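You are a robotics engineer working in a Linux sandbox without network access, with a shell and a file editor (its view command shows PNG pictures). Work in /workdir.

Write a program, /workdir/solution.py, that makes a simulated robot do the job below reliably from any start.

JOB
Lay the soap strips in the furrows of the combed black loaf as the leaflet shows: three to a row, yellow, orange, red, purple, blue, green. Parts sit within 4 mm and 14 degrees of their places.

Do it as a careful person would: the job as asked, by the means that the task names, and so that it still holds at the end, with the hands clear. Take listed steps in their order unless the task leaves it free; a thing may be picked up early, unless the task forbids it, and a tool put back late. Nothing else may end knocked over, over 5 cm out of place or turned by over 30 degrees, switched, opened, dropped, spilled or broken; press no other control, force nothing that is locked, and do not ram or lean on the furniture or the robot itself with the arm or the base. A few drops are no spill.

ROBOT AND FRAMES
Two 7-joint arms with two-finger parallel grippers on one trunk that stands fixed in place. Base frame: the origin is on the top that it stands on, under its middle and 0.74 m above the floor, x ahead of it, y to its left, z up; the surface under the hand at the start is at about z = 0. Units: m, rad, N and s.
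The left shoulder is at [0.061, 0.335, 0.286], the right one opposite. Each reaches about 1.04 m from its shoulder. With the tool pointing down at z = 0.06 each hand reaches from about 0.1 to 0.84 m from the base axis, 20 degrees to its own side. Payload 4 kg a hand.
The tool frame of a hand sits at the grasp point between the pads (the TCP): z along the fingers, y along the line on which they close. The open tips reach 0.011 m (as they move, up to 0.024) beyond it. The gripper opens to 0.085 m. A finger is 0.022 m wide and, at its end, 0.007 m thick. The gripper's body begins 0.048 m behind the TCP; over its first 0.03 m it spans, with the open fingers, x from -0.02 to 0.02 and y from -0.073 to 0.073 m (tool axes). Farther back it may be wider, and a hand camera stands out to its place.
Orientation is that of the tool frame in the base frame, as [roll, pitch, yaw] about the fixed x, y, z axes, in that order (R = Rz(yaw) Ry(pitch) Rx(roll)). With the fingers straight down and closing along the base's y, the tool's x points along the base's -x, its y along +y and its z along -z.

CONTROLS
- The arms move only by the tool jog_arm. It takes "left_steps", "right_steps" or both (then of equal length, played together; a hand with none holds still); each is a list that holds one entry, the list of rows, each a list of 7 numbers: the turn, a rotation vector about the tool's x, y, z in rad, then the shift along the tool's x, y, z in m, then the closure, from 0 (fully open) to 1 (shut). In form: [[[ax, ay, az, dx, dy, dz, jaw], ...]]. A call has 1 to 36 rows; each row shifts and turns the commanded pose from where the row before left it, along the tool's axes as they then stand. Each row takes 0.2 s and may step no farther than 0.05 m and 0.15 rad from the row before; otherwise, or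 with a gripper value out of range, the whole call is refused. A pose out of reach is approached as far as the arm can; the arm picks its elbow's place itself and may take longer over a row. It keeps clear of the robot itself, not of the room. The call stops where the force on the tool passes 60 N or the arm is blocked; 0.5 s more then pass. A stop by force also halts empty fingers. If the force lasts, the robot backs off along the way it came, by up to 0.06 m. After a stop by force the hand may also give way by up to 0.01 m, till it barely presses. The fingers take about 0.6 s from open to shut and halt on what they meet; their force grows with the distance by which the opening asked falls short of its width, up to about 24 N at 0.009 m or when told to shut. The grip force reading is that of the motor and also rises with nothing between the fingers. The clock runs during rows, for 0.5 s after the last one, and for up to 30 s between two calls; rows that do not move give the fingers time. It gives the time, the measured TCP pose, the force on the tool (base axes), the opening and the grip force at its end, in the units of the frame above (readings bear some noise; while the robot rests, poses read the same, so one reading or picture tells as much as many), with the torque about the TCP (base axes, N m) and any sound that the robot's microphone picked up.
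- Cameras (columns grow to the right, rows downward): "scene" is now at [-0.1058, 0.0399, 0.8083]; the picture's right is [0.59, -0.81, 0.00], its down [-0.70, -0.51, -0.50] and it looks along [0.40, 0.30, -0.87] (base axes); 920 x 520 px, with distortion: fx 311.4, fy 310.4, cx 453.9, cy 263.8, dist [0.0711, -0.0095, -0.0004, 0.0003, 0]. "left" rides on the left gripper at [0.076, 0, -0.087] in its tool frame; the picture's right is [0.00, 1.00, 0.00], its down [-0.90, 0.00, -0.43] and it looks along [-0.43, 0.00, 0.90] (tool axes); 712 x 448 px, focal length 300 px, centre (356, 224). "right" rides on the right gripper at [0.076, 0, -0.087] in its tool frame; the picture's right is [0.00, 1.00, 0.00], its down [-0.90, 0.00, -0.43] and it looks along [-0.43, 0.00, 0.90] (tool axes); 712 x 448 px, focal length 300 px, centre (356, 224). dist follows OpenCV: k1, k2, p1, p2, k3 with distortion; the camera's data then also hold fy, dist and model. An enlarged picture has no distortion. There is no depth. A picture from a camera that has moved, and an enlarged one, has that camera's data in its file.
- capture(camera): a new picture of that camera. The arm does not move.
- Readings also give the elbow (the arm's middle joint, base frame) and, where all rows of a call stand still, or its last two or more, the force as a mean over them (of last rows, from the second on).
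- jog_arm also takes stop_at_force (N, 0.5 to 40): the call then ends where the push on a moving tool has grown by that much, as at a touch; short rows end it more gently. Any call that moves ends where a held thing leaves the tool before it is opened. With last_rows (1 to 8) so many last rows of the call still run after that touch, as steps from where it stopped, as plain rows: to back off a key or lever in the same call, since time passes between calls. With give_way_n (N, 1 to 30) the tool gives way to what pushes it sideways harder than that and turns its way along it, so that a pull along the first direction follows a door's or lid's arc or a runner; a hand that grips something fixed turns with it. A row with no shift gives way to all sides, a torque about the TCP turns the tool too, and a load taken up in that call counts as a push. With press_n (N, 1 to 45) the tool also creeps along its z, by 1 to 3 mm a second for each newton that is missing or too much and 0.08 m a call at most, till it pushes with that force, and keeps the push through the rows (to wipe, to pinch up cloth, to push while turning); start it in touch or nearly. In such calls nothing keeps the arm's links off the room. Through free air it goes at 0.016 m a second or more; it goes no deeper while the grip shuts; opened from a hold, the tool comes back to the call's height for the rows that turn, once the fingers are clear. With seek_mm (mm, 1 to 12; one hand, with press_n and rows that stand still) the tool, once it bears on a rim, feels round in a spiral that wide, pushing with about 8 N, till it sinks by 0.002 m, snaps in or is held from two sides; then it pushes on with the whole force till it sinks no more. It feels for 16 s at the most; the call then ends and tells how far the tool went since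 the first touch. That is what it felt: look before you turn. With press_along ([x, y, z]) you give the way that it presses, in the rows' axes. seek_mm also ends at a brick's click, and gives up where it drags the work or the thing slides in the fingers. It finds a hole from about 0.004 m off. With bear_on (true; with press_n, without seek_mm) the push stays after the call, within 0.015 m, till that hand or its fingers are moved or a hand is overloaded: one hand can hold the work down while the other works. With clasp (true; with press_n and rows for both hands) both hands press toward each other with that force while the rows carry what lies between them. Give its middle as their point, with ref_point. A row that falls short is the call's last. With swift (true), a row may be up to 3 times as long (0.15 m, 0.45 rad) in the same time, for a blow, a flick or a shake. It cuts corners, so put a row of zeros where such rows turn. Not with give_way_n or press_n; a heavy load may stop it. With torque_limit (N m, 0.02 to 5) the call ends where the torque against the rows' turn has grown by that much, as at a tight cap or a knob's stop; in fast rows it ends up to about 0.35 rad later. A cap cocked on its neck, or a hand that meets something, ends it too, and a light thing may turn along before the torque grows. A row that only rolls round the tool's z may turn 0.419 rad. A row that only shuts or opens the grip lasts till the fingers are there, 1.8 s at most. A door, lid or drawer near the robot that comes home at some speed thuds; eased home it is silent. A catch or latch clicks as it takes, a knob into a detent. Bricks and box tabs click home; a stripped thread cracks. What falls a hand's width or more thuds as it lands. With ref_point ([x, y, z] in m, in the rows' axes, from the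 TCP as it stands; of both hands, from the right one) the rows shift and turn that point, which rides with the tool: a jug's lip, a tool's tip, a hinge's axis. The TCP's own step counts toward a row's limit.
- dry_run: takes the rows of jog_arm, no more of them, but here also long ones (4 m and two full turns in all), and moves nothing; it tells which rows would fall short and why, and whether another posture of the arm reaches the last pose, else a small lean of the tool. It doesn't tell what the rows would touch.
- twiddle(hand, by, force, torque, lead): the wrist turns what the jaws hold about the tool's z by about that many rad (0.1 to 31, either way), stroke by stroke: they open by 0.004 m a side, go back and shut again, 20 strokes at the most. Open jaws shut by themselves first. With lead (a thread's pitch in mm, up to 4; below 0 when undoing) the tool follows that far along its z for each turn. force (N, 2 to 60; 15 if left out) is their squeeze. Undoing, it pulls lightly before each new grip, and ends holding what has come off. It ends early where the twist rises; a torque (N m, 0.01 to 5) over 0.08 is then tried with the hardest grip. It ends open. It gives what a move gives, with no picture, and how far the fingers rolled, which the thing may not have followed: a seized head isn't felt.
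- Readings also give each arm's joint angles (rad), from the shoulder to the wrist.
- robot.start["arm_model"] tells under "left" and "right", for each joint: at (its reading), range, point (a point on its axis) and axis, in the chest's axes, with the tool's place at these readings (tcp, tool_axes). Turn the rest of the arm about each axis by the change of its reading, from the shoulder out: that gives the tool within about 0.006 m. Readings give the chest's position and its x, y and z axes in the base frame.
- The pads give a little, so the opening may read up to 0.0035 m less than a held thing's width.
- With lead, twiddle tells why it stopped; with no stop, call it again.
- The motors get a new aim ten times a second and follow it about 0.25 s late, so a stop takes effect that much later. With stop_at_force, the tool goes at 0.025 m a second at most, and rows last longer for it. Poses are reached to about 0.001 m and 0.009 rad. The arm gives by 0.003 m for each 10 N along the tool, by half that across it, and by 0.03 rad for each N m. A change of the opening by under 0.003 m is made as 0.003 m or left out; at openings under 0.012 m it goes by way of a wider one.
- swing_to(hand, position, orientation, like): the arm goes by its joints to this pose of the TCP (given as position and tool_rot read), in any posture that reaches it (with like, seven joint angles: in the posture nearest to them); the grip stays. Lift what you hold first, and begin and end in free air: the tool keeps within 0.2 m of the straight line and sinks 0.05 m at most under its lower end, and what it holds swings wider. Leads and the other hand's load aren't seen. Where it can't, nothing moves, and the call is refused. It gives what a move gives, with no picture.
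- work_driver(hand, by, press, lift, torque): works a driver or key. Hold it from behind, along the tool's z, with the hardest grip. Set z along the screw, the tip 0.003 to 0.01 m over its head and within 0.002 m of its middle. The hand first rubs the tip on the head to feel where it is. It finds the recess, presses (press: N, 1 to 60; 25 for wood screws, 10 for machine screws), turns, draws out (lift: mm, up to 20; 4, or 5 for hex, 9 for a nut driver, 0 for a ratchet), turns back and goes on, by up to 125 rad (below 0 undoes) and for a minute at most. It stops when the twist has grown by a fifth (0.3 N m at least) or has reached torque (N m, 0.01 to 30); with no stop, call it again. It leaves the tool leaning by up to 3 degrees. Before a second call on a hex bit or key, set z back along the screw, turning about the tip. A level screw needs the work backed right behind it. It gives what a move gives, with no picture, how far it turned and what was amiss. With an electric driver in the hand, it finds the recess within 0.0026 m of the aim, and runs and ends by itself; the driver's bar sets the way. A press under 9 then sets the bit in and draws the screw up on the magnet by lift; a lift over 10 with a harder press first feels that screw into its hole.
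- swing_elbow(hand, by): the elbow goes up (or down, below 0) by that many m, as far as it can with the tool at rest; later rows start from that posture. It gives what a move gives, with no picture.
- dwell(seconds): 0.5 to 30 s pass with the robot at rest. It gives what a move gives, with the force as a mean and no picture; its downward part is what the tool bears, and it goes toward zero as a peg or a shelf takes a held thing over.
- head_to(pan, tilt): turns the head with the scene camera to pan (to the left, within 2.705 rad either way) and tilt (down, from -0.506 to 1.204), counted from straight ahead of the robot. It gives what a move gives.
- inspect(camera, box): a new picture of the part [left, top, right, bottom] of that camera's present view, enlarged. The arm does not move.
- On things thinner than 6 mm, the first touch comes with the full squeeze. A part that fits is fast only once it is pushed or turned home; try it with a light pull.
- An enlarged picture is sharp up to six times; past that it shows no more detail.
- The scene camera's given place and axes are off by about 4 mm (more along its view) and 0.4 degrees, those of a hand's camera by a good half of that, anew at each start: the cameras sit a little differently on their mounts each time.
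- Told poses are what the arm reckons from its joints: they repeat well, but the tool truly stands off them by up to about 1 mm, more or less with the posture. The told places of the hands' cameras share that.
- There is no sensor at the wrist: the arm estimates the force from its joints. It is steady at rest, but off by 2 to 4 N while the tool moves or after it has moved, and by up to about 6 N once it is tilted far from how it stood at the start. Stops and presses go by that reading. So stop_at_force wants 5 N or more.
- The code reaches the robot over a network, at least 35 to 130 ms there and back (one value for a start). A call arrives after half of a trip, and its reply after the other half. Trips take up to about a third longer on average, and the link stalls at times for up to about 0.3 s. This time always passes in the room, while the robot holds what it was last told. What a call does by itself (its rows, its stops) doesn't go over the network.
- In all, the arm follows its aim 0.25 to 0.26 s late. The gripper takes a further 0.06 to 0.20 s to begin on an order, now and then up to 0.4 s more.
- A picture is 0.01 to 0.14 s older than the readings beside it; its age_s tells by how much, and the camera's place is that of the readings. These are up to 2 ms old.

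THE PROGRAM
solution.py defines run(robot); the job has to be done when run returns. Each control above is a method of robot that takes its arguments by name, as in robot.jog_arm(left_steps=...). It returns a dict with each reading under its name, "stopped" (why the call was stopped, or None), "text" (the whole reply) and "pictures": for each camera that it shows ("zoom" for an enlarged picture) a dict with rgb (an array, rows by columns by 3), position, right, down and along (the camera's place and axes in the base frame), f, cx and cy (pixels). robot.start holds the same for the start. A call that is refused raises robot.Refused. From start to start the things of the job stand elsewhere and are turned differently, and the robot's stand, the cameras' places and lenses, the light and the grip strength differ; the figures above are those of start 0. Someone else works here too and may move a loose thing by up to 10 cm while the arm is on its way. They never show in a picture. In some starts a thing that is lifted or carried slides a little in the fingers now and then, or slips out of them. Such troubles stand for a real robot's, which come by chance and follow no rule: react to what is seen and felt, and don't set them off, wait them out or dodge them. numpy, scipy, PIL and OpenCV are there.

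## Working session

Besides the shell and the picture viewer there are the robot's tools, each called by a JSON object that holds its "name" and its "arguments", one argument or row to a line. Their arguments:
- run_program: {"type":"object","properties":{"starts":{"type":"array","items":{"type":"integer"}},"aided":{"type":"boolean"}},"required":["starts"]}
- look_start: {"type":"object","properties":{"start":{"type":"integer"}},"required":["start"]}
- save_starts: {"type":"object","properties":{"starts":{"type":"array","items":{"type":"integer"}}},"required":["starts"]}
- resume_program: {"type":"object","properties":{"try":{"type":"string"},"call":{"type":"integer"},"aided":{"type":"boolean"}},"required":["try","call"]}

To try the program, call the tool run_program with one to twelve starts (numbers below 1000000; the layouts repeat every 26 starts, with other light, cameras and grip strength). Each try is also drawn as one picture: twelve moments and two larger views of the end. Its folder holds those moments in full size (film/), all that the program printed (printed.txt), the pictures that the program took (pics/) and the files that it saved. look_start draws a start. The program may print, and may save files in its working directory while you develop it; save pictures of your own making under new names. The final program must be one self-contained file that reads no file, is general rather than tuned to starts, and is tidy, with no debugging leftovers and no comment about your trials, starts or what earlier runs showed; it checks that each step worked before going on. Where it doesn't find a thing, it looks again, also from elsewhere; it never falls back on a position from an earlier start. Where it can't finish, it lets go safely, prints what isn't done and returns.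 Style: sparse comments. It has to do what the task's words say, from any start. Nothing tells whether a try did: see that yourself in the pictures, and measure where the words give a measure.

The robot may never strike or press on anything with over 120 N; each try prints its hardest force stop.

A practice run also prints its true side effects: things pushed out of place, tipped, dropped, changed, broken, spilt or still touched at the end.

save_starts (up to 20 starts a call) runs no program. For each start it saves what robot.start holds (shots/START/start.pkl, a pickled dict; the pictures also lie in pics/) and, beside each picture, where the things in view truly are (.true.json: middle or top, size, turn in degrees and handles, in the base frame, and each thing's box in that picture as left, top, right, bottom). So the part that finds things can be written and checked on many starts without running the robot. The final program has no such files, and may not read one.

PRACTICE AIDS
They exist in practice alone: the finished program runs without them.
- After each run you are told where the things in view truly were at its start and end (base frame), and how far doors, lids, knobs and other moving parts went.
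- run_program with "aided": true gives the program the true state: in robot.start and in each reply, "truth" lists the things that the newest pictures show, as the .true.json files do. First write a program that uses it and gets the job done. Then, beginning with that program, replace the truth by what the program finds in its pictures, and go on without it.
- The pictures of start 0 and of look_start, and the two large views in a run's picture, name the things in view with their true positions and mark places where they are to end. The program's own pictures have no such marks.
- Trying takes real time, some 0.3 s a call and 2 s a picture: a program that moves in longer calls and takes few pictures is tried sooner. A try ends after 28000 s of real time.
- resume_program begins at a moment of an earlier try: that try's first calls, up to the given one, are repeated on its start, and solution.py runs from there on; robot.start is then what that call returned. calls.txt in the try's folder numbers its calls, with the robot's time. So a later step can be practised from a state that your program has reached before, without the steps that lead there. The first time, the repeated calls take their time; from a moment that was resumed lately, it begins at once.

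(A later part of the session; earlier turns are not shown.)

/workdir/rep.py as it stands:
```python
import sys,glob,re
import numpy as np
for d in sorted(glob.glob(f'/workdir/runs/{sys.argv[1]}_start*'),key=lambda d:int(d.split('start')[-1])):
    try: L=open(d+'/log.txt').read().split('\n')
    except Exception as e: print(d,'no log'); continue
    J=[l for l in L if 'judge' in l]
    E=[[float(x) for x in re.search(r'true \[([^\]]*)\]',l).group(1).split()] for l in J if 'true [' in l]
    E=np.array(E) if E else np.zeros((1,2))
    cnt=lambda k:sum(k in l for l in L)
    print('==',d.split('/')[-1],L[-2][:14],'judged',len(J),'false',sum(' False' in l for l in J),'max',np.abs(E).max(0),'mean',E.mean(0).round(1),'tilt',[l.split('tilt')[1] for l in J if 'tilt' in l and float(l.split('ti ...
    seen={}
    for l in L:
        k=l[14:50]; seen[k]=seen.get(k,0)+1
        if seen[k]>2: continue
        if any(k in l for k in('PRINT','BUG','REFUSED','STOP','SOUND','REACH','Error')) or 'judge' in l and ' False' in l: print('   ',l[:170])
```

```bash
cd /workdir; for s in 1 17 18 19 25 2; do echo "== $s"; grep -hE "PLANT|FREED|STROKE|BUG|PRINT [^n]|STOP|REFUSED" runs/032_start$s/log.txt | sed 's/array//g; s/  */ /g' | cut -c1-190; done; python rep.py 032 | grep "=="
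```

```text
== 1
[ 61 92.3] PLANT no way
[ 115 192.5] PLANT no push
[ 117 193.9] PLANTED red (-0.066, 0.12, 88) (([-0.1365, 0.1186, 0.007 ]), -92.0, 0)
[ 125 206.7] FREED (-0.066, 0.12, 88) 0 8
[ 133 218.3] PLANT no way
[ 201 320.9] STROKE tip [-0.1575 -0.06 0.009 ] lean [-32. -0.] move [0.08 0.0002] 7 ('purple', ([-0.1348, -0.0584, 0.007 ]), 90.0, 0)
[ 204 331.8] STOP stopped in row 23 (left hand): the force on the tool changed by as much as was asked; the commanded pose now lies on the row's line, as far along as the tool got
[ 206 333.2] PLANTED purple (-0.064, -0.06, 90) (([-0.0748, -0.0595, 0.007 ]), 91.0, 0)
[ 227 374.4] STROKE tip [-0.082 0.0007 0.0049] lean [-12. -0.] move [ 0.0052 -0.1399] 7 ('purple', ([-0.0748, -0.0595, 0.007 ]), 91.0, 0)
[ 233 392.8] STROKED ('purple', ([-0.0581, -0.1926, 0.007 ]), 97.0, 0)
[ 234 392.8] FREED (-0.064, -0.06, 90) 2 52
[ 301 480.3] STOP stopped in row 4 (right hand): the held thing left the tool; the commanded pose is now the measured one
[ 301 480.3] PRINT right arm stopped in row 4 (right hand): the held thing left the tool; the commanded pose is now the measured one
[ 423 608.7] STOP stopped in row 5 (right hand): the held thing left the tool; the commanded pose is now the measured one
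[ 423 608.7] PRINT right arm stopped in row 5 (right hand): the held thing left the tool; the commanded pose is now the measured one
[ 452 638.5] STROKE tip [0.0069 0.0033 0.1033] lean [-0. -0.] move [ 0. -0.0033] 35 ('red so', ([0.008 , 0.0024, 0.099 ]), -90.0, 0)
[ 457 646.2] STROKED ('red so', ([ 0.007 , -0.0006, 0.099 ]), -90.0, 0)
== 17
[ 47 65.1] PLANT no way
[ 89 123.5] PLANT no way
[ 155 216.3] PLANT no push
[ 157 217.7] PLANTED blue (-0.064, 0.04, 90) (([-0.1353, 0.0407, 0.007 ]), 90.0, 0)
[ 165 230.8] FREED (-0.064, 0.04, 90) 0 8
[ 186 260.9] PLANT no way
== 18
[ 33 51.0] PLANT trouble the fingers found no yellow strip between them
[ 85 133.2] PLANT no push
[ 87 134.6] PLANTED red (-0.07, 0.0, 95) (([-0.1411, 0.0001, 0.007 ]), 95.0, 0)
[ 95 146.2] FREED (-0.07, 0.0, 95) 0 7
[ 131 214.4] PLANT no way
[ 197 313.6] PLANT no way
[ 265 402.5] STROKE tip [0.0326 0.1803 0.009 ] lean [-1. 42.] move [-0.0999 -0.0036] 7 ('yellow', ([-0.0282, 0.1781, 0.007 ]), 2.0, 0)
[ 270 416.8] STROKED ('yellow', ([-0.1202, 0.1691, 0.007 ]), 7.0, 0)
== 19
[ 32 45.0] PLANT trouble the fingers found no red strip between them
[ 88 134.5] PLANT no way
[ 139 206.8] STROKE tip [-0.1575 -0.06 0.009 ] lean [-32. -0.] move [0.08 0.0002] 7 ('orange', ([-0.1339, -0.06 , 0.007 ]), 90.0, 0)
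[ 142 217.0] STOP stopped in row 21 (left hand): the force on the tool changed by as much as was asked; the commanded pose now lies on the row's line, as far along as the tool got
[ 144 218.3] PLANTED orange (-0.064, -0.06, 90) (([-0.0929, -0.0591, 0.007 ]), 91.0, 0)
[ 158 252.5] STROKE tip [-0.0923 -0.0584 0.0117] lean [-0. -0.] move [-0.052 0.0299] 35 ('orange', ([-0.0929, -0.0591, 0.007 ]), 91.0, 0)
[ 163 265.1] STROKED ('orange', ([-0.1399, -0.033 , 0.007 ]), 91.0, 0)
[ 164 265.1] FREED (-0.064, -0.06, 90) 2 40
[ 199 314.9] PLANT no way
[ 252 379.2] STOP stopped in row 5 (right hand): the held thing left the tool; the commanded pose is now the measured one
[ 252 379.2] PRINT right arm stopped in row 5 (right hand): the held thing left the tool; the commanded pose is now the measured one
[ 374 511.6] STOP stopped in row 4 (right hand): the held thing left the tool; the commanded pose is now the measured one
[ 374 511.6] PRINT right arm stopped in row 4 (right hand): the held thing left the tool; the commanded pose is now the measured one
== 25
[ 86 115.8] PLANT no push
[ 88 117.3] PLANTED orange (-0.074, -0.092, 90) (([-0.1447, -0.0912, 0.007 ]), -90.0, 0)
[ 97 131.4] FREED (-0.074, -0.092, 90) 0 7
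[ 134 185.3] PLANT no way
[ 170 232.2] STROKE tip [-0.1575 -0.06 0.009 ] lean [-32. -0.] move [0.08 0.0003] 7 ('orange', ([-0.1345, -0.0602, 0.007 ]), -89.0, 0)
[ 176 240.5] PLANTED orange (-0.064, -0.06, 90) (([-0.1345, -0.0602, 0.007 ]), -89.0, 0)
[ 184 254.7] FREED (-0.064, -0.06, 90) 0 7
[ 247 359.8] PLANT no push
[ 249 361.2] PLANTED yellow (-0.07, 0.0, 95) (([-0.1393, -0.0012, 0.007 ]), -85.0, 0)
[ 257 374.0] FREED (-0.07, 0.0, 95) 0 7
[ 472 653.3] STROKE tip [ 0.0582 -0.2203 0.0117] lean [ 0. -2.] move [ 0.0101 -0.0173] 35 ('red so', ([ 0.0583, -0.2194, 0.007 ]), 8.0, 0)
[ 477 663.6] STROKED ('red so', ([ 0.0613, -0.2204, 0.007 ]), 8.0, 0)
== 2
[ 76 110.5] PLANT no way
[ 89 124.6] PLANT trouble the fingers found no blue strip between them
[ 150 235.1] PLANT no push
[ 152 236.6] PLANTED red (-0.066, 0.12, 88) (([-0.1349, 0.1186, 0.007 ]), -92.0, 0)
[ 160 249.3] FREED (-0.066, 0.12, 88) 0 8
[ 189 299.4] STROKE tip [-0.1634 -0.0012 0.009 ] lean [-32. -3.] move [0.08 0. ] 7 ('yellow', ([-0.139 , -0.0004, 0.007 ]), 95.0, 0)
[ 195 309.5] PLANTED yellow (-0.07, 0.0, 95) (([-0.139 , -0.0004, 0.007 ]), 95.0, 0)
[ 212 344.2] STROKE tip [-0.0083 0.229 0.0117] lean [-0. 7.] move [-0.02 -0. ] 35 ('yellow', ([-0.0089, 0.2295, 0.007 ]), -12.0, 0)
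[ 218 356.2] STROKED ('yellow', ([-0.0279, 0.2295, 0.007 ]), -12.0, 0)
[ 219 356.2] FREED (-0.07, 0.0, 95) 2 40
== 032_start1 [ 484  685.6]  judged 9 false 0 max [1.7 0.9] mean [ 0.6 -0.4] tilt [] {'pick': 23, 'set_down': 10, 'drag': 2, 'look_at': 1, 'shove': 1, 'tidy_loaf': 3, 'calibrate': 2}
== 032_start2 [ 456  645.9]  judged 9 false 0 max [0.6 1.2] mean [-0.  0.] tilt [] {'pick': 22, 'set_down': 10, 'drag': 2, 'look_at': 1, 'tidy_loaf': 2, 'calibrate': 2, 'forget': 3}
== 032_start17 [ 404  511.4]  judged 9 false 0 max [1.8 2. ] mean [ 0.2 -0.5] tilt [] {'pick': 27, 'set_down': 11, 'tidy_loaf': 1, 'calibrate': 2}
== 032_start18 [ 442  647.1]  judged 9 false 0 max [1.  2.8] mean [ 0.1 -0.3] tilt [] {'pick': 27, 'set_down': 11, 'drag': 2, 'look_at': 1, 'tidy_loaf': 1, 'calibrate': 1, 'forget': 1}
== 032_start19 [ 472  629.1]  judged 9 false 0 max [1.1 2. ] mean [ 0.5 -0.7] tilt [] {'pick': 26, 'set_down': 12, 'drag': 2, 'look_at': 2, 'tidy_loaf': 1, 'calibrate': 2, 'forget': 1}
== 032_start25 [ 516  718.3]  judged 9 false 0 max [1.1 1.4] mean [ 0.5 -0.1] tilt [] {'pick': 30, 'set_down': 13, 'drag': 2, 'look_at': 1, 'tidy_loaf': 3, 'calibrate': 2}
```

```bash
cd /workdir && ls && wc -l src/*.py
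```

```text
a.txt
b.txt
build.py
col.py
e1.py
e2.py
e3.py
e4.py
e5.py
e6.py
e7.py
e8.py
ed.py
geo.py
kin.py
lat.pkl
lay.py
lg.sh
loafz.pkl
meas.py
mkseat.py
mont.py
mould.pkl
mv.py
o.npy
ov.py
pic.py
pics
post.pkl
post2.pkl
r29.py
rep.py
roll.pkl
rp.py
runs
seat025.pkl
shots
solution.py
src
src_bak_028
src_bak_031
start0
t.png
t.py
t10.py
t11.py
t12.py
t13.py
t14.py
t15.py
t2.py
t3.py
t4.py
t5.py
t6.py
t7.py
t8.py
t9.py
tm.pkl
tm.py
tp.py
tp_a.txt
tp_b.txt
truth.py
ts.py
tv.py
tz.py
tz2.py
tz3.py
v
   228 src/a_base.py
   347 src/b_vision.py
   199 src/c_arm.py
  1003 src/d_job.py
   109 src/dev.py
    90 src/x_drop.py
    70 src/x_fault.py
    47 src/x_hand.py
    49 src/x_mend.py
    42 src/x_probe.py
    65 src/x_roll.py
     1 src/x_short.py
    76 src/x_turn.py
  2326 total
```

```bash
cd /workdir && cat src/a_base.py src/b_vision.py
```

```text
"""Lay 18 soap strips in the furrows of the combed loaf, three to a row, in rainbow order."""
import itertools
from contextlib import suppress
from types import SimpleNamespace

import cv2
import numpy as np
from scipy.ndimage import gaussian_filter, map_coordinates, maximum_filter1d, median_filter
from scipy.optimize import least_squares
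from scipy.spatial.transform import Rotation

# Hue ranges in degrees, listed from the far furrow to the near one.
COLOURS = {'yellow': (38, 90), 'orange': (4, 28), 'red': (-25, 4),
           'purple': (238, 290), 'blue': (195, 238), 'green': (100, 170)}

LENGTH, WIDTH, HEIGHT = 0.095, 0.013, 0.0147
RIM_Z, FLOOR_Z = 0.0996, 0.0916
RIM_OUTER, RIM_INNER = (0.0518, 0.1538), (0.0445, 0.148)
FURROWS = (0.0365, 0.0222, 0.0074, -0.0074, -0.0222, -0.0365)
SEATS = (-0.098, 0.0, 0.098)

SPAN, TIP = 0.0853, 0.0244   # widest opening; how far the tips reach past the TCP
OPEN, LOOSE = 0.026, 0.016   # openings to take and to let go of a strip
NARROW = 0.018               # opening to take one off the loaf
GRIP_Z = 0.0063              # height of the tips above a strip's underside
MARGIN = 0.004
deg = np.radians
inv = np.linalg.inv


class Trouble(Exception):
    """A step did not go as planned."""


# ---------------------------------------------------------------- geometry

def frame(x=0.0, y=0.0, z=0.0, yaw=0.0, pitch=0.0, roll=0.0):
    x, y, z, yaw, pitch, roll = np.broadcast_arrays(x, y, z, yaw, pitch, roll)
    T = np.tile(np.eye(4), (x.size, 1, 1))
    angles = np.stack([roll, pitch, yaw], -1).reshape(-1, 3)
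    T[:, :3, :3] = Rotation.from_euler('xyz', angles).as_matrix()
    T[:, :3, 3] = np.stack([x, y, z], -1).reshape(-1, 3)
    return T.reshape(x.shape + (4, 4))


DOWN = np.diag([-1.0, 1.0, -1.0, 1.0])
FLIP = np.diag([-1.0, -1.0, 1.0, 1.0])


def grid(*axes):
    return [a.ravel() for a in np.meshgrid(*axes, indexing='ij')]


def apply(T, points):
    return np.asarray(points) @ T[..., :3, :3].swapaxes(-1, -2) + T[..., None, :3, 3]


def shifted(T, by):
    T = T.copy()
    T[..., :3, 3] += by
    return T


def raised(T, by):
    return shifted(T, [0, 0, by])


def heading(T):
    return np.arctan2(T[..., 1, 0], T[..., 0, 0])


def half_turn(angle):
    return (angle + np.pi / 2) % np.pi - np.pi / 2


def apart(A, B):
    """Distance and angle between two strip poses; a strip's ends are alike."""
    return np.linalg.norm(A[:2, 3] - B[:2, 3]), abs(half_turn(heading(A) - heading(B)))


def turns(R):
    return Rotation.from_matrix(R).as_rotvec()


def line(A, B):
    turn, shift = turns(A[:3, :3].T @ B[:3, :3]), B[:3, 3] - A[:3, 3]
    count = 2 + int(max(np.linalg.norm(shift) / 0.003, np.linalg.norm(turn) / 0.012))
    t = np.linspace(0, 1, count)[:, None]
    T = shifted(np.tile(A, (count, 1, 1)), t * shift)
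    T[:, :3, :3] = A[:3, :3] @ Rotation.from_rotvec(t * turn).as_matrix()
    return T


def thinned(path, step, turn):
    """Poses of a dense path, about step metres or turn radians apart."""
    shift = np.linalg.norm(np.diff(path[:, :3, 3], axis=0), axis=1)
    angle = np.linalg.norm(turns(path[:-1, :3, :3].swapaxes(1, 2) @ path[1:, :3, :3]), axis=1)
    effort = np.r_[0, np.cumsum(np.maximum(shift / step, angle / turn) + 1e-9)]
    marks = np.linspace(0, effort[-1], 1 + int(np.ceil(effort[-1])))
    return np.unique(np.searchsorted(effort, marks).clip(0, len(path) - 1))


class Solid:
    """A box in some frame, with its surface blown up by a radius."""

    def __init__(self, T, x0, x1, y0, y1, z0, z1, radius=0.0):
        low, high = np.sort([[x0, y0, z0], [x1, y1, z1]], axis=0)
        T = T @ frame(*(low + high) / 2)
        self.R, self.centre = T[:3, :3].astype(np.float32), T[:3, 3].astype(np.float32)
        self.half, self.radius = ((high - low) / 2).astype(np.float32), radius
        self.extent = np.abs(self.R) @ self.half + radius

    def distance(self, points):
        over = np.abs((points - self.centre) @ self.R) - self.half
        out = np.maximum(over, 0)
        return np.sqrt(np.einsum('...i,...i', out, out)) - self.radius - 0.01 * ~out.any(-1)

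    def blocks(self, eye, rays, pad):
        """Whether the stretches from eye to eye + ray pass through it."""
        start, rays = (eye - self.centre) @ self.R, rays @ self.R + 1e-12
        middle, half = -start / rays, (self.half + self.radius + pad) / np.abs(rays)
        return (middle - half).max(-1).clip(0) < np.minimum((middle + half).min(-1), 1)


def capsule(a, b, radius):
    along = b - a
    T = frame(*a, np.arctan2(along[1], along[0]), -np.arctan2(along[2], np.hypot(*along[:2])))
    return Solid(T, 0, np.linalg.norm(along), 0, 0, 0, 0, radius)


def clearance(points, radii, solids, cap=0.03):
    """Least distance of each set of balls (sets, balls, 3) from the solids."""
    points = points.astype(np.float32)
    reach = np.broadcast_to(radii, points.shape[1]).astype(np.float32)
    low, high = (points - reach[:, None]).min(1) - cap, (points + reach[:, None]).max(1) + cap
    least = np.full(len(points), cap)
    for s in solids:
        near = ((low < s.centre + s.extent) & (high > s.centre - s.extent)).all(1) & (least > 0)
        if near.any():
            least[near] = np.minimum(least[near], (s.distance(points[near]) - reach).min(1))
    return least


def handle_solids(T):
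    return [Solid(T, -0.033, 0.033, s * 0.16, s * 0.184, 0.09, 0.113, 0.003) for s in (-1, 1)]


def mould_solids(T, wires=0.0045):
    """The mould with the upright wires, the two rails and the handles of its cradle."""
    return [Solid(T, -0.05 - wires, 0.05 + wires, -0.152 - wires, 0.152 + wires, 0, 0.1, 0.002),
            Solid(T, -0.058, 0.058, -0.159, 0.159, 0.075, 0.1, 0.002),
            Solid(T, -0.056, 0.056, -0.183, 0.183, 0.072, 0.083, 0.004)] + handle_solids(T)


def rim_solids(T):
    return handle_solids(T) + [Solid(T, *box, 0, RIM_Z) for s in (-1, 1) for box in (
        (s * RIM_INNER[0], s * 0.058, -0.159, 0.159), (-0.058, 0.058, s * RIM_INNER[1], s * 0.159))]


def bench_solids(T):
    """Leaflets, racks, trays and walls, in the frame of the mould's place on the bench."""
    solids = [Solid(T, *box) for box in (
        (0.135, 0.345, -0.22, 0.22, 0.066, 0.081), (0.142, 0.345, 0.205, 0.22, 0, 0.07),
        (0.142, 0.345, -0.205, -0.22, 0, 0.07), (-0.06, 0.06, -0.361, -0.41, 0, 0.016),
        (-0.078, 0.078, -0.373, -0.41, 0, 0.057), (-0.11, 0.11, -0.405, -0.52, 0, 0.058),
        (-0.17, -0.14, -0.42, -0.51, 0, 0.013), (-0.2, 0.15, -0.52, -1.2, 0, 0.085),
        (-0.215, -0.01, 0.355, 0.71, 0, 0.06), (-0.36, -0.25, 0.36, 0.75, 0, 0.07),
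        (-1, 1, -1.17, -2, 0, 2), (0.34, 1, -2, 2, 0, 2))]
    for x, y, z in ((0.1445, 0, 0.08), (0.0275, 0.56, 0), (0.1445, -0.665, 0)):
        solids.append(Solid(T @ frame(x, y, z, pitch=deg(36)), 0, 0.005, -0.21, 0.21, 0, 0.33))
        solids.append(Solid(T @ frame(x, y, z), 0.1, 0.25, -0.21, 0.21, 0, 0.13))
    return solids


def strip_solid(T):
    return Solid(T, -LENGTH / 2, LENGTH / 2, -WIDTH / 2, WIDTH / 2, 0, HEIGHT)


def rectangle(half, z):
    return np.stack(grid((-half[0], half[0]), (-half[1], half[1]), z), 1)


MAST = [Solid(frame(), 0, 0, 0, 0, 0, 0.01, 0.05),
        Solid(frame(), -0.06, 0.065, -0.03, 0.03, 0.04, 0.12),
        Solid(frame(-0.02, pitch=-0.16), 0, 0, 0, 0, 0.1, 0.8, 0.03)]
SPINE = np.c_[np.linspace(-0.041, 0.041, 12), np.zeros(12), np.full(12, HEIGHT / 2)]
SHAPE = np.array([(sx * x, sy * y, z) for sx in (-1, 1) for sy in (-1, 1) for x, y, z in (
    (0.0473, 0.0045, 0), (0.045, 0.0058, 0), (0.0475, 0.0045, 0.009), (0.045, 0.0064, 0.003),
    (0.045, 0.0064, 0.009), (0.0468, 0.003, 0.0125), (0.044, 0.0048, 0.0128), (0.043, 0.0018, HEIGHT))])


def tip_reach(opening):
    return TIP - 0.057 + np.sqrt(0.057 ** 2 - max(opening / 2 - 0.006, 0) ** 2)


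def finger_sections(opening):
    """Cross-sections of one finger, from its tip back: half x, inner y, outer y, z."""
    w, tip = opening / 2, tip_reach(opening)
    return np.array([(0.009, w, w + 0.0076, tip), (0.011, w, w + 0.015, tip - 0.005),
                     (0.011, w, w + 0.017, tip - 0.034), (0.0195, w + 0.002, w + 0.029, tip - 0.045),
                     (0.0195, w / 2 + 0.004, 0.053 + 0.5 * w, tip / 2 - 0.058),
                     (0.0195, 0.007, 0.063 + 0.24 * w, -0.07), (0.0195, 0.007, 0.05, -0.09)])


def box_surface(x0, x1, y0, y1, z0, z1):
    axes = [np.linspace(a, b, 2 + int(abs(b - a) / 0.012)) for a, b in ((x0, x1), (y0, y1), (z0, z1))]
    P = np.stack(grid(*axes), 1)
    return P[((P == P.min(0)) | (P == P.max(0))).any(1)]


CAMERA = frame(0.076, 0, -0.087, pitch=-0.444) @ frame(yaw=np.pi / 2)


def hand_balls(opening):
    """The hand and wrist as balls in the tool frame."""
    points, sections = [], finger_sections(opening)
    for a, b in zip(sections, sections[1:]):
        for x, inner, outer, z in np.linspace(a, b, 1 + int(np.ceil((a[3] - b[3]) / 0.009)), endpoint=False):
            points += [(sx * x, sy * y, z) for sx in (-1, 1) for sy in (-1, 1)
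                       for y in np.linspace(inner, outer, 2 + int((outer - inner) / 0.02))]
            points += [(0, sy * outer, z) for sy in (-1, 1)]
    points = np.vstack([points, apply(CAMERA, box_surface(-0.022, 0.022, -0.021, 0.021, -0.025, 0))])
    balls = [(0, 0, z, 0.04 if z > -0.14 else 0.046) for z in np.arange(-0.112, -0.3, -0.02)]
    balls += [(0, 0, -0.31, 0.062)] + [(0.07, y, -0.152, 0.018) for y in (-0.03, -0.01, 0.01, 0.03)]
    balls += [(-0.045, y, z, 0.017) for y in (-0.005, 0.005) for z in (-0.1, -0.11)]
    balls = np.vstack([np.c_[points, np.zeros(len(points))], balls])
    return balls[:, :3], balls[:, 3]


# ---------------------------------------------------------------- pictures

def correction(mount):
    return frame(*mount[:3], *mount[3:6])


def camera_pose(picture):
    T = frame(*picture['position'])
    T[:3, :3] = Rotation.from_matrix(np.array([picture[k] for k in ('right', 'down', 'along')]).T).as_matrix()
    return T


class View:
    """A picture with its camera. A hand camera's told place is corrected by mount."""

    def __init__(self, picture, tool=np.eye(4), mount=np.zeros(6), opening=None):
        self.rgb = np.asarray(picture['rgb']).astype(np.float32)
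        self.height, self.width = self.rgb.shape[:2]
        self.focal = np.array([picture['f'], picture.get('fy', picture['f'])])
        self.middle = np.array([picture['cx'], picture['cy']]) - 0.5
        self.dist = picture.get('dist')
        self.tool, self.on_tool = tool, inv(tool) @ camera_pose(picture)
        self.remount(mount)
        self.hand = np.zeros((self.height, self.width), np.uint8)
        if opening is not None:
            self.draw_hand(opening)

    def remount(self, mount):
        self.T = self.tool @ CAMERA @ correction(mount) @ inv(CAMERA) @ self.on_tool
        self.eye = self.T[:3, 3]

    def project(self, points):
        local = (points - self.eye) @ self.T[:3, :3]
        flat = local[..., :2] / np.maximum(local[..., 2:], 1e-3)
        if self.dist is not None:
            r2 = (flat ** 2).sum(-1, keepdims=True).clip(0, 4)
            flat = flat * (1 + self.dist[0] * r2 + self.dist[1] * r2 ** 2 + self.dist[4] * r2 ** 3)
        return flat * self.focal + self.middle

    def on_plane(self, pixels, z):
        flat = (pixels - self.middle) / self.focal
        rays = np.concatenate([flat, np.ones_like(flat[..., :1])], -1) @ self.T[:3, :3].T
        return self.eye + rays * (self.eye[2] - z) / np.maximum(-rays[..., 2:], 0.02)

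    def sample(self, image, pose, xs, ys, z):
        """An image's values over a grid in a frame, one row for each x."""
        x, y = np.meshgrid(xs, ys, indexing='ij')
        pixels = self.project(apply(pose, np.stack([x, y, np.full_like(x, z)], -1)))
        return map_coordinates(image.astype(np.float32), pixels[..., ::-1].transpose(2, 0, 1), order=1)

    def silhouette(self, points, grow=0):
        mask = np.zeros_like(self.hand)
        corners = np.round(self.project(points).clip(-3000, 3000)).astype(np.int32)
        cv2.fillConvexPoly(mask, cv2.convexHull(corners), 1)
        return cv2.dilate(mask, np.ones((2 * grow + 1,) * 2, np.uint8)) > 0

    def draw_hand(self, opening):
        sections = finger_sections(opening)[:-1]
        for a, b, side in zip([*sections[:-1]] * 2, [*sections[1:]] * 2, np.repeat((-1, 1), 5)):
            corners = [(sx * s[0], side * y, s[3]) for s in (a, b) for sx in (-1, 1) for y in s[1:3]]
            self.hand |= self.silhouette(apply(self.tool, corners), 4)
        self.hand |= self.silhouette(apply(self.tool, rectangle((0.02, 0.07), (-0.05, -0.08))), 4)

    def shows(self, points, solids=(), border=6, pad=0.001):
        u, v = np.round(self.project(points).clip(-1, 5000)).astype(int).T
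        inside = (u >= border) & (u < self.width - border) & (v >= border) & (v < self.height - border)
        inside[inside] = self.hand[v[inside], u[inside]] == 0
        for s in solids:
            inside &= ~s.blocks(self.eye, points - self.eye, pad)
        return inside

    def hidden(self, solids, z):
        """Pixels where the plane at height z is covered by the hand or a solid."""
        u, v = np.meshgrid(np.arange(0.5, self.width, 2), np.arange(0.5, self.height, 2))
        rays = (self.on_plane(np.stack([u, v], -1), z) - self.eye).astype(np.float32)
        mask = np.linalg.norm(rays, axis=-1) > 0.75
        for s in solids:
            mask[~mask] = s.blocks(self.eye, rays[~mask], 0.003)
        mask = cv2.resize(mask.astype(np.uint8), (self.width, self.height), interpolation=cv2.INTER_NEAREST)
        mask[[0, -1]] = mask[:, [0, -1]] = 1
        return (mask | self.hand) > 0

    def cast(self):
        """The colour of grey things in this picture."""
        pixels = self.rgb[::4, ::4].reshape(-1, 3)
        top, low = pixels.max(1), pixels.min(1)
        grey = pixels[(top > 70) & (top < 235) & (top - low < 0.3 * top)]
        return np.median(grey / grey.mean(1, keepdims=True), 0) if len(grey) > 200 else np.ones(3)

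    def balance(self, cast):
        hsv = cv2.cvtColor((self.rgb / cast).astype(np.float32), cv2.COLOR_RGB2HSV)
        self.hue, self.value = (hsv[..., 0] + 40) % 360 - 40, hsv[..., 2]
        self.saturation = np.minimum(hsv[..., 1], cv2.cvtColor(self.rgb, cv2.COLOR_RGB2HSV)[..., 1] + 0.03)

    def mask(self, colour=None):
        low, high = COLOURS.get(colour, (-40, 320))
        mask = (self.hue > low - 5) & (self.hue < high + 5) & (self.saturation > 0.27)
        mask &= self.saturation * self.value > 14
        return cv2.medianBlur(mask.astype(np.uint8), 3) > 0

    def glazed(self, colour):
        """The mask with the highlights inside it filled."""
        mask, size = self.mask(colour), 1 + 2 * int(0.003 * self.focal[0] / (self.eye[2] - RIM_Z))
        closed = cv2.morphologyEx(mask.astype(np.uint8), cv2.MORPH_CLOSE, np.ones((size, size))) > 0
        return mask | closed & (self.value > 150) & (self.saturation < 0.4)

    def chroma(self, colour):
        return self.mask(colour) * self.saturation * self.value


def spot_mould(view, centre, reach, yaws):
    """Best match of a crimson ring round something that is not bare bench: score, pose."""
    step = 0.002
    xs, ys = (np.arange(c - r - 0.17, c + r + 0.17, step) for c, r in zip(centre, reach))
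    points = np.stack([*np.meshgrid(xs, ys, indexing='ij'), np.full((len(xs), len(ys)), RIM_Z)], -1)
    u, v = view.project(points).astype(np.float32).transpose(2, 0, 1)
    top = cv2.remap(view.rgb / view.cast().astype(np.float32), u, v, cv2.INTER_LINEAR) + 4
    r, g, b = top.transpose(2, 0, 1)
    known = top.max(2) > 4.5
    crimson = (np.clip(((r - g) / r - 0.25) / 0.25, 0, 1) * (b > 0.9 * g)).astype(np.float32)
    filling = (known & (crimson < 0.3) & ((top.max(2) < 90) | (top.min(2) < 0.6 * top.max(2)))).astype(np.float32)
    x, y = np.meshgrid(*[np.arange(-85, 86) * step] * 2, indexing='ij')
    best = (-np.inf, None)
    for yaw in yaws:
        a, c = np.abs(x * np.cos(yaw) + y * np.sin(yaw)), np.abs(y * np.cos(yaw) - x * np.sin(yaw))
        beyond = np.maximum(a - RIM_OUTER[0], c - RIM_OUTER[1])
        ring, inside, outside = (m / m.sum() for m in (
            (beyond < 0) & (beyond > -0.007), beyond < -0.012, (beyond > 0.001) & (beyond < 0.006)))
        score = cv2.filter2D(crimson, -1, ring - inside - 0.5 * outside) + cv2.filter2D(filling, -1, inside)
        score = score[85:-85, 85:-85]
        i, j = np.unravel_index(score.argmax(), score.shape)
        if score[i, j] > best[0]:
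            best = (score[i, j], frame(xs[i + 85], ys[j + 85], yaw=yaw))
    return best


def rim_samples():
    points, normals = [], []
    for (a, b), outward in ((RIM_OUTER, 1), (RIM_INNER, -1)):
        for s in (-1, 1):
            points += [(s * a, y, RIM_Z) for y in np.linspace(-0.14, 0.14, 60)]
            points += [(x, s * b, RIM_Z) for x in np.linspace(-0.038, 0.038, 30)]
            normals += [(s * outward, 0, 0)] * 60 + [(0, s * outward, 0)] * 30
    return np.array(points), np.array(normals, float)


RIM_POINTS, RIM_NORMALS = rim_samples()


def rim_edges(view, mould, window):
    """Look for the rim's edges where they stand free against what lies below."""
    points, normals = apply(mould, RIM_POINTS), RIM_NORMALS @ mould[:3, :3].T
    sight = view.eye - points
    which = np.flatnonzero(view.shows(points, handle_solids(mould), 10) & ((sight * normals).sum(1) < 0)
                           & (np.linalg.norm(sight, axis=1) < 2.2 * sight[:, 2]))
    points, normals = points[which], normals[which]
    pixels = view.project(points)
    along = view.project(points + 0.001 * np.cross([0, 0, 1], normals)) - pixels
    across = along[:, ::-1] * [1, -1] / np.linalg.norm(along, axis=1, keepdims=True)
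    span = ((view.project(points + window * normals) - pixels) * across).sum(1, keepdims=True)
    across, span = across * np.sign(span), np.maximum(np.abs(span), 2.5)
    trial = pixels[:, None] + (span * np.linspace(-1, 1, 81))[..., None] * across[:, None]
    redness = cv2.GaussianBlur(view.rgb[..., 0] - view.rgb[..., 1], (0, 0), 0.7)
    inner, outer = (map_coordinates(redness, (trial + k * across[:, None])[..., ::-1].transpose(2, 0, 1), order=1)
                    for k in (-1, 1))
    drop = inner - outer
    at = drop.argmax(1)
    found = (drop.max(1, initial=0) > 12) & (at > 0) & (at < 80)
    return SimpleNamespace(points=RIM_POINTS[which][found], pixels=trial[np.arange(len(at)), at][found],
                           across=across[found], expected=which, found=which[found])


def fit_rim(views, mould, mount=None, windows=(0.005, 0.002)):
    """Refine the mould's pose, and the camera's mount if given, on the rim's edges.

    Returns the pose, the mount, and for the long sides and the ends: how many edge points should show,
    and the share of them that agree.
    """
    x = np.zeros(3) if mount is None else np.r_[0, 0, 0, mount]
    spread = np.array([0.01, 0.01, 0.03] + [0.003] * 3 + [0.004] * 3)[:len(x)]

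    def placed(x):
        for view in views if mount is not None else ():
            view.remount(x[3:])
        return mould @ frame(x[0], x[1], yaw=x[2])

    def misses(x):
        pose = placed(x)
        return np.concatenate([((v.project(apply(pose, e.points)) - e.pixels) * e.across).sum(1)
                               for v, e in zip(views, edges)] + [x / spread])

    for window in windows:
        pose = placed(x)
        edges = [rim_edges(view, pose, window) for view in views]
        x = least_squares(misses, x, loss='cauchy', f_scale=0.6, x_scale=1e-3).x
    agreeing = np.concatenate([e.found for e in edges])[np.abs(misses(x)[:-len(x)]) < 1.3]
    expected, agree = (np.abs(RIM_NORMALS[i, :2]).sum(0) for i in (np.concatenate([e.expected for e in edges]), agreeing))
    return placed(x), x[3:], expected, agree / np.maximum(expected, 1)


class Outline:
    """The extremes of a mask in many directions; those that touch hidden pixels are only bounds."""

    def __init__(self, view, mask, hidden, pose):
        self.view, self.mask, self.hidden = view, mask, hidden
        edge = np.vstack(cv2.findContours(mask.astype(np.uint8), cv2.RETR_EXTERNAL, cv2.CHAIN_APPROX_NONE)[0])[:, 0]
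        cut = cv2.dilate(hidden.astype(np.uint8), np.ones((5, 5), np.uint8))[edge[:, 1], edge[:, 0]] > 0
        ends = view.project(apply(pose, SPINE[[0, -1]]))
        angles = np.arctan2(*(ends[1] - ends[0])[::-1]) + deg(
            np.add.outer((0, 180), (-12, 0, 12, 30, 55, 75, 84, 90, 96, 105, 125, 150)).ravel())
        self.ways = np.stack([np.cos(angles), np.sin(angles)])
        extent = edge @ self.ways
        self.bound = extent[cut].max(0, initial=-np.inf) > extent.max(0) - 1
        self.extent = extent.max(0) + 0.5
        self.scale = np.linalg.norm(pose[:3, 3] - view.eye) / view.focal[0]

    def misses(self, pose, grow):
        over = ((self.view.project(apply(pose, SHAPE)) @ self.ways).max(0) + grow - self.extent) * self.scale
        return np.where(self.bound, np.minimum(over, 0), over)


def fit_strip(outlines, start):
    """Fit a strip to its outlines: level at the given height from one, freely from several."""
    prior = np.array([0.0006, 0.003, 0.003, 0.003, 0.003, 0.0003])[:4 if len(outlines) == 1 else 6]

    def placed(x):
        _, along, across, yaw, z, pitch = np.r_[x, 0, 0][:6]
        return start @ frame(along, across, z, yaw, pitch)

    def misses(x):
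        return np.concatenate([o.misses(placed(x), x[0]) for o in outlines] + [x * prior])

    fit = least_squares(misses, 0 * prior, loss='soft_l1', f_scale=0.001,
                        x_scale=(1, 1e-3, 1e-3, 0.02, 1e-3, 0.02)[:len(prior)])
    pose, first = placed(fit.x), outlines[0]
    model = first.view.silhouette(apply(pose, SHAPE))
    shown = (model & ~first.hidden).sum()
    error = np.sqrt((fit.fun[:-len(prior)] ** 2).sum() / max(sum((~o.bound).sum() for o in outlines), 1))
    return SimpleNamespace(pose=pose, error=error, scale=first.scale, ends=(~first.bound[[1, 13]]).sum(),
                           shown=shown / max(model.sum(), 1), filled=(model & first.mask).sum() / max(shown, 1))


def strip_ends(view, colour, pose):
    """How far a strip's two ends stand off along its axis, the +x end first; nan where none shows."""
    chroma, pixels = view.chroma(colour), view.project(apply(pose, SHAPE))
    axis = np.diff(view.project(apply(pose, SPINE[[0, -1]])), axis=0)[0]
    steps, offsets = np.arange(-0.018, 0.02, 0.0002), []
    for sign in (1, -1):
        x, _, z = SHAPE[np.argmax(sign * pixels @ axis)]
        # the colour fades a millimetre short of the rounded end
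        band = view.sample(chroma, pose, x + sign * (steps - 0.001), np.linspace(-0.0055, 0.0055, 15), z)
        profile = np.percentile(band, 80, axis=1)
        inside = profile > np.maximum(0.55 * maximum_filter1d(profile, 21, origin=10), 4)
        offsets.append(sign * min(steps[:-1][inside[:-1] & ~inside[1:]], key=abs, default=np.nan))
    return np.array(offsets)


def slide(view, colour, pose):
    """How far a strip lies along its axis from this pose; nan if its ends do not tell."""
    ends = strip_ends(view, colour, pose)
    if abs(ends[0] - ends[1]) < 0.003:
        return ends.mean()
    return 0.0 if (abs(ends) < 0.002).any() else np.nan


def covers(view, colour, pose):
    band = view.sample(view.glazed(colour), pose, np.linspace(-0.04, 0.04, 41), np.linspace(-0.004, 0.004, 9), 0.011)
    return band.mean() > 0.55


def posture(view, colour, pose):
    """Which way up a strip lies, from an enlarged picture taken from above.

    Its top is lumpy and its underside flat. So when it leans or lies on its side it looks wider,
    with one wavy and one straight edge, and upside down its upper face is not dappled.
    """
    xs, ys = np.arange(-0.04, 0.04, 0.00025), np.arange(-0.013, 0.013, 0.0001)
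    chroma = view.sample(view.chroma(colour), pose, xs, ys, HEIGHT / 2)
    inside = chroma > 0.3 * median_filter(chroma[:, abs(ys) < 0.007].max(1), 21)[:, None]
    inside = cv2.morphologyEx(inside.astype(np.uint8), cv2.MORPH_OPEN, np.ones((5, 5)))
    edges = np.array([gaussian_filter(median_filter(ys[::s][inside[:, ::s].argmax(1)], 9), 3) for s in (1, -1)])
    waves = np.array([np.abs(e - np.polyval(np.polyfit(xs, e, 1), xs)).mean() for e in edges]) + 1e-6
    face = np.log(30 + view.sample(view.rgb.min(2), pose, xs, np.arange(-0.004, 0.004, 0.00025), 0.013))
    dapple = np.percentile(np.abs(gaussian_filter(face, (3, 8)) - gaussian_filter(face, 8)), 75)
    lopsided, width = waves.max() / waves.min(), np.median(edges[1] - edges[0])
    rolled = lopsided > 2.8 or lopsided > 1.6 and width > 0.0128
    return SimpleNamespace(rolled=rolled, upright=not rolled and dapple > 0.023, on_side=lopsided > 2.8,
                           aside=edges.mean(), top=np.sign(waves[1] - waves[0] + 1e-9) * pose[:3, 1], raw=(width, lopsided, dapple))


def blobs(view, colour, mask):
    joined = cv2.morphologyEx(mask.astype(np.uint8), cv2.MORPH_CLOSE, np.ones((3, 3), np.uint8))
    _, labels, stats, _ = cv2.connectedComponentsWithStats(joined)
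    low, high = COLOURS[colour]
    for label in np.flatnonzero(stats[1:, cv2.CC_STAT_AREA] > 40) + 1:
        blob = (labels == label) & mask
        if low < np.median(view.hue[blob]) <= high:
            yield blob


def footprint(view, blob, z):
    """Rough pose, length and width of what a blob shows, if that lies at height z."""
    flat = view.on_plane(np.argwhere(blob)[:, ::-1].astype(float), z + HEIGHT / 2)[:, :2]
    middle, sides, angle = cv2.minAreaRect(flat.astype(np.float32) * 1000)
    yaw = deg(angle if sides[0] > sides[1] else angle + 90)
    return frame(middle[0] / 1000, middle[1] / 1000, z, yaw), max(sides) / 1000, min(sides) / 1000


def find_strips(view, hidden, tumbled=()):
    """Strips on the bench. Those of the tumbled colours may lean on something, and so fit less well."""
    found, coloured = [], view.mask()
    for colour in COLOURS:
        mask = view.mask(colour)
        covered = hidden | (cv2.morphologyEx((coloured & ~mask).astype(np.uint8), cv2.MORPH_OPEN, np.ones((5, 5))) > 0)
        for blob in blobs(view, colour, mask & ~hidden):
            rough, length, width = footprint(view, blob, 0)
            if not (0.028 < length < 0.135 and 0.006 < width < 0.045):
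                continue
            fit = fit_strip([Outline(view, blob, covered, rough)], rough)
            if fit.error < (0.0025 if colour in tumbled else 0.0012) + 1.2 * fit.scale and fit.filled > 0.5 and fit.ends:
                fit.colour, fit.whole = colour, fit.ends == 2 and fit.shown > 0.85
                found.append(fit)
    return found


def find_astray(views, colour, mould, seats):
    """The pose of a strip that lies on the loaf or its rim, apart from those in the given seats."""
    outlines, rough = [], None
    for view in views:
        hidden = view.hand > 0
        for seat in seats:
            hidden |= view.silhouette(apply(seat, SHAPE), 2)
        for z in (FLOOR_Z, RIM_Z) if colour == 'red' else ():   # the mould is nearly red too
            hidden |= ~view.silhouette(apply(mould, rectangle(np.subtract(RIM_INNER, 0.0015), z)))
        mask = view.glazed(colour) & ~hidden & view.silhouette(apply(mould, rectangle((0.09, 0.19), (0.09, 0.12))))
        loaf = view.silhouette(apply(mould, rectangle(RIM_OUTER, (RIM_Z, 0.115))))
        speck = 1 + 2 * int(0.0028 * view.focal[0] / (view.eye[2] - RIM_Z))
        mask = cv2.morphologyEx(cv2.morphologyEx(mask.astype(np.uint8), cv2.MORPH_CLOSE, np.ones((3, 3))),
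                                cv2.MORPH_OPEN, np.ones((speck, speck))) > 0
        blob = max(blobs(view, colour, mask), key=lambda blob: (blob & loaf).sum(), default=mask & False)
        if not (blob & loaf).any() or footprint(view, blob, RIM_Z)[1] < 0.028:
            return None
        rough = footprint(view, blob, FLOOR_Z + 0.004)[0] if rough is None else rough
        outlines.append(Outline(view, blob, hidden, rough))
    fit = fit_strip(outlines, rough)
    return fit.pose if fit.pose[2, 3] > 0.07 and fit.error < 0.006 else None
```

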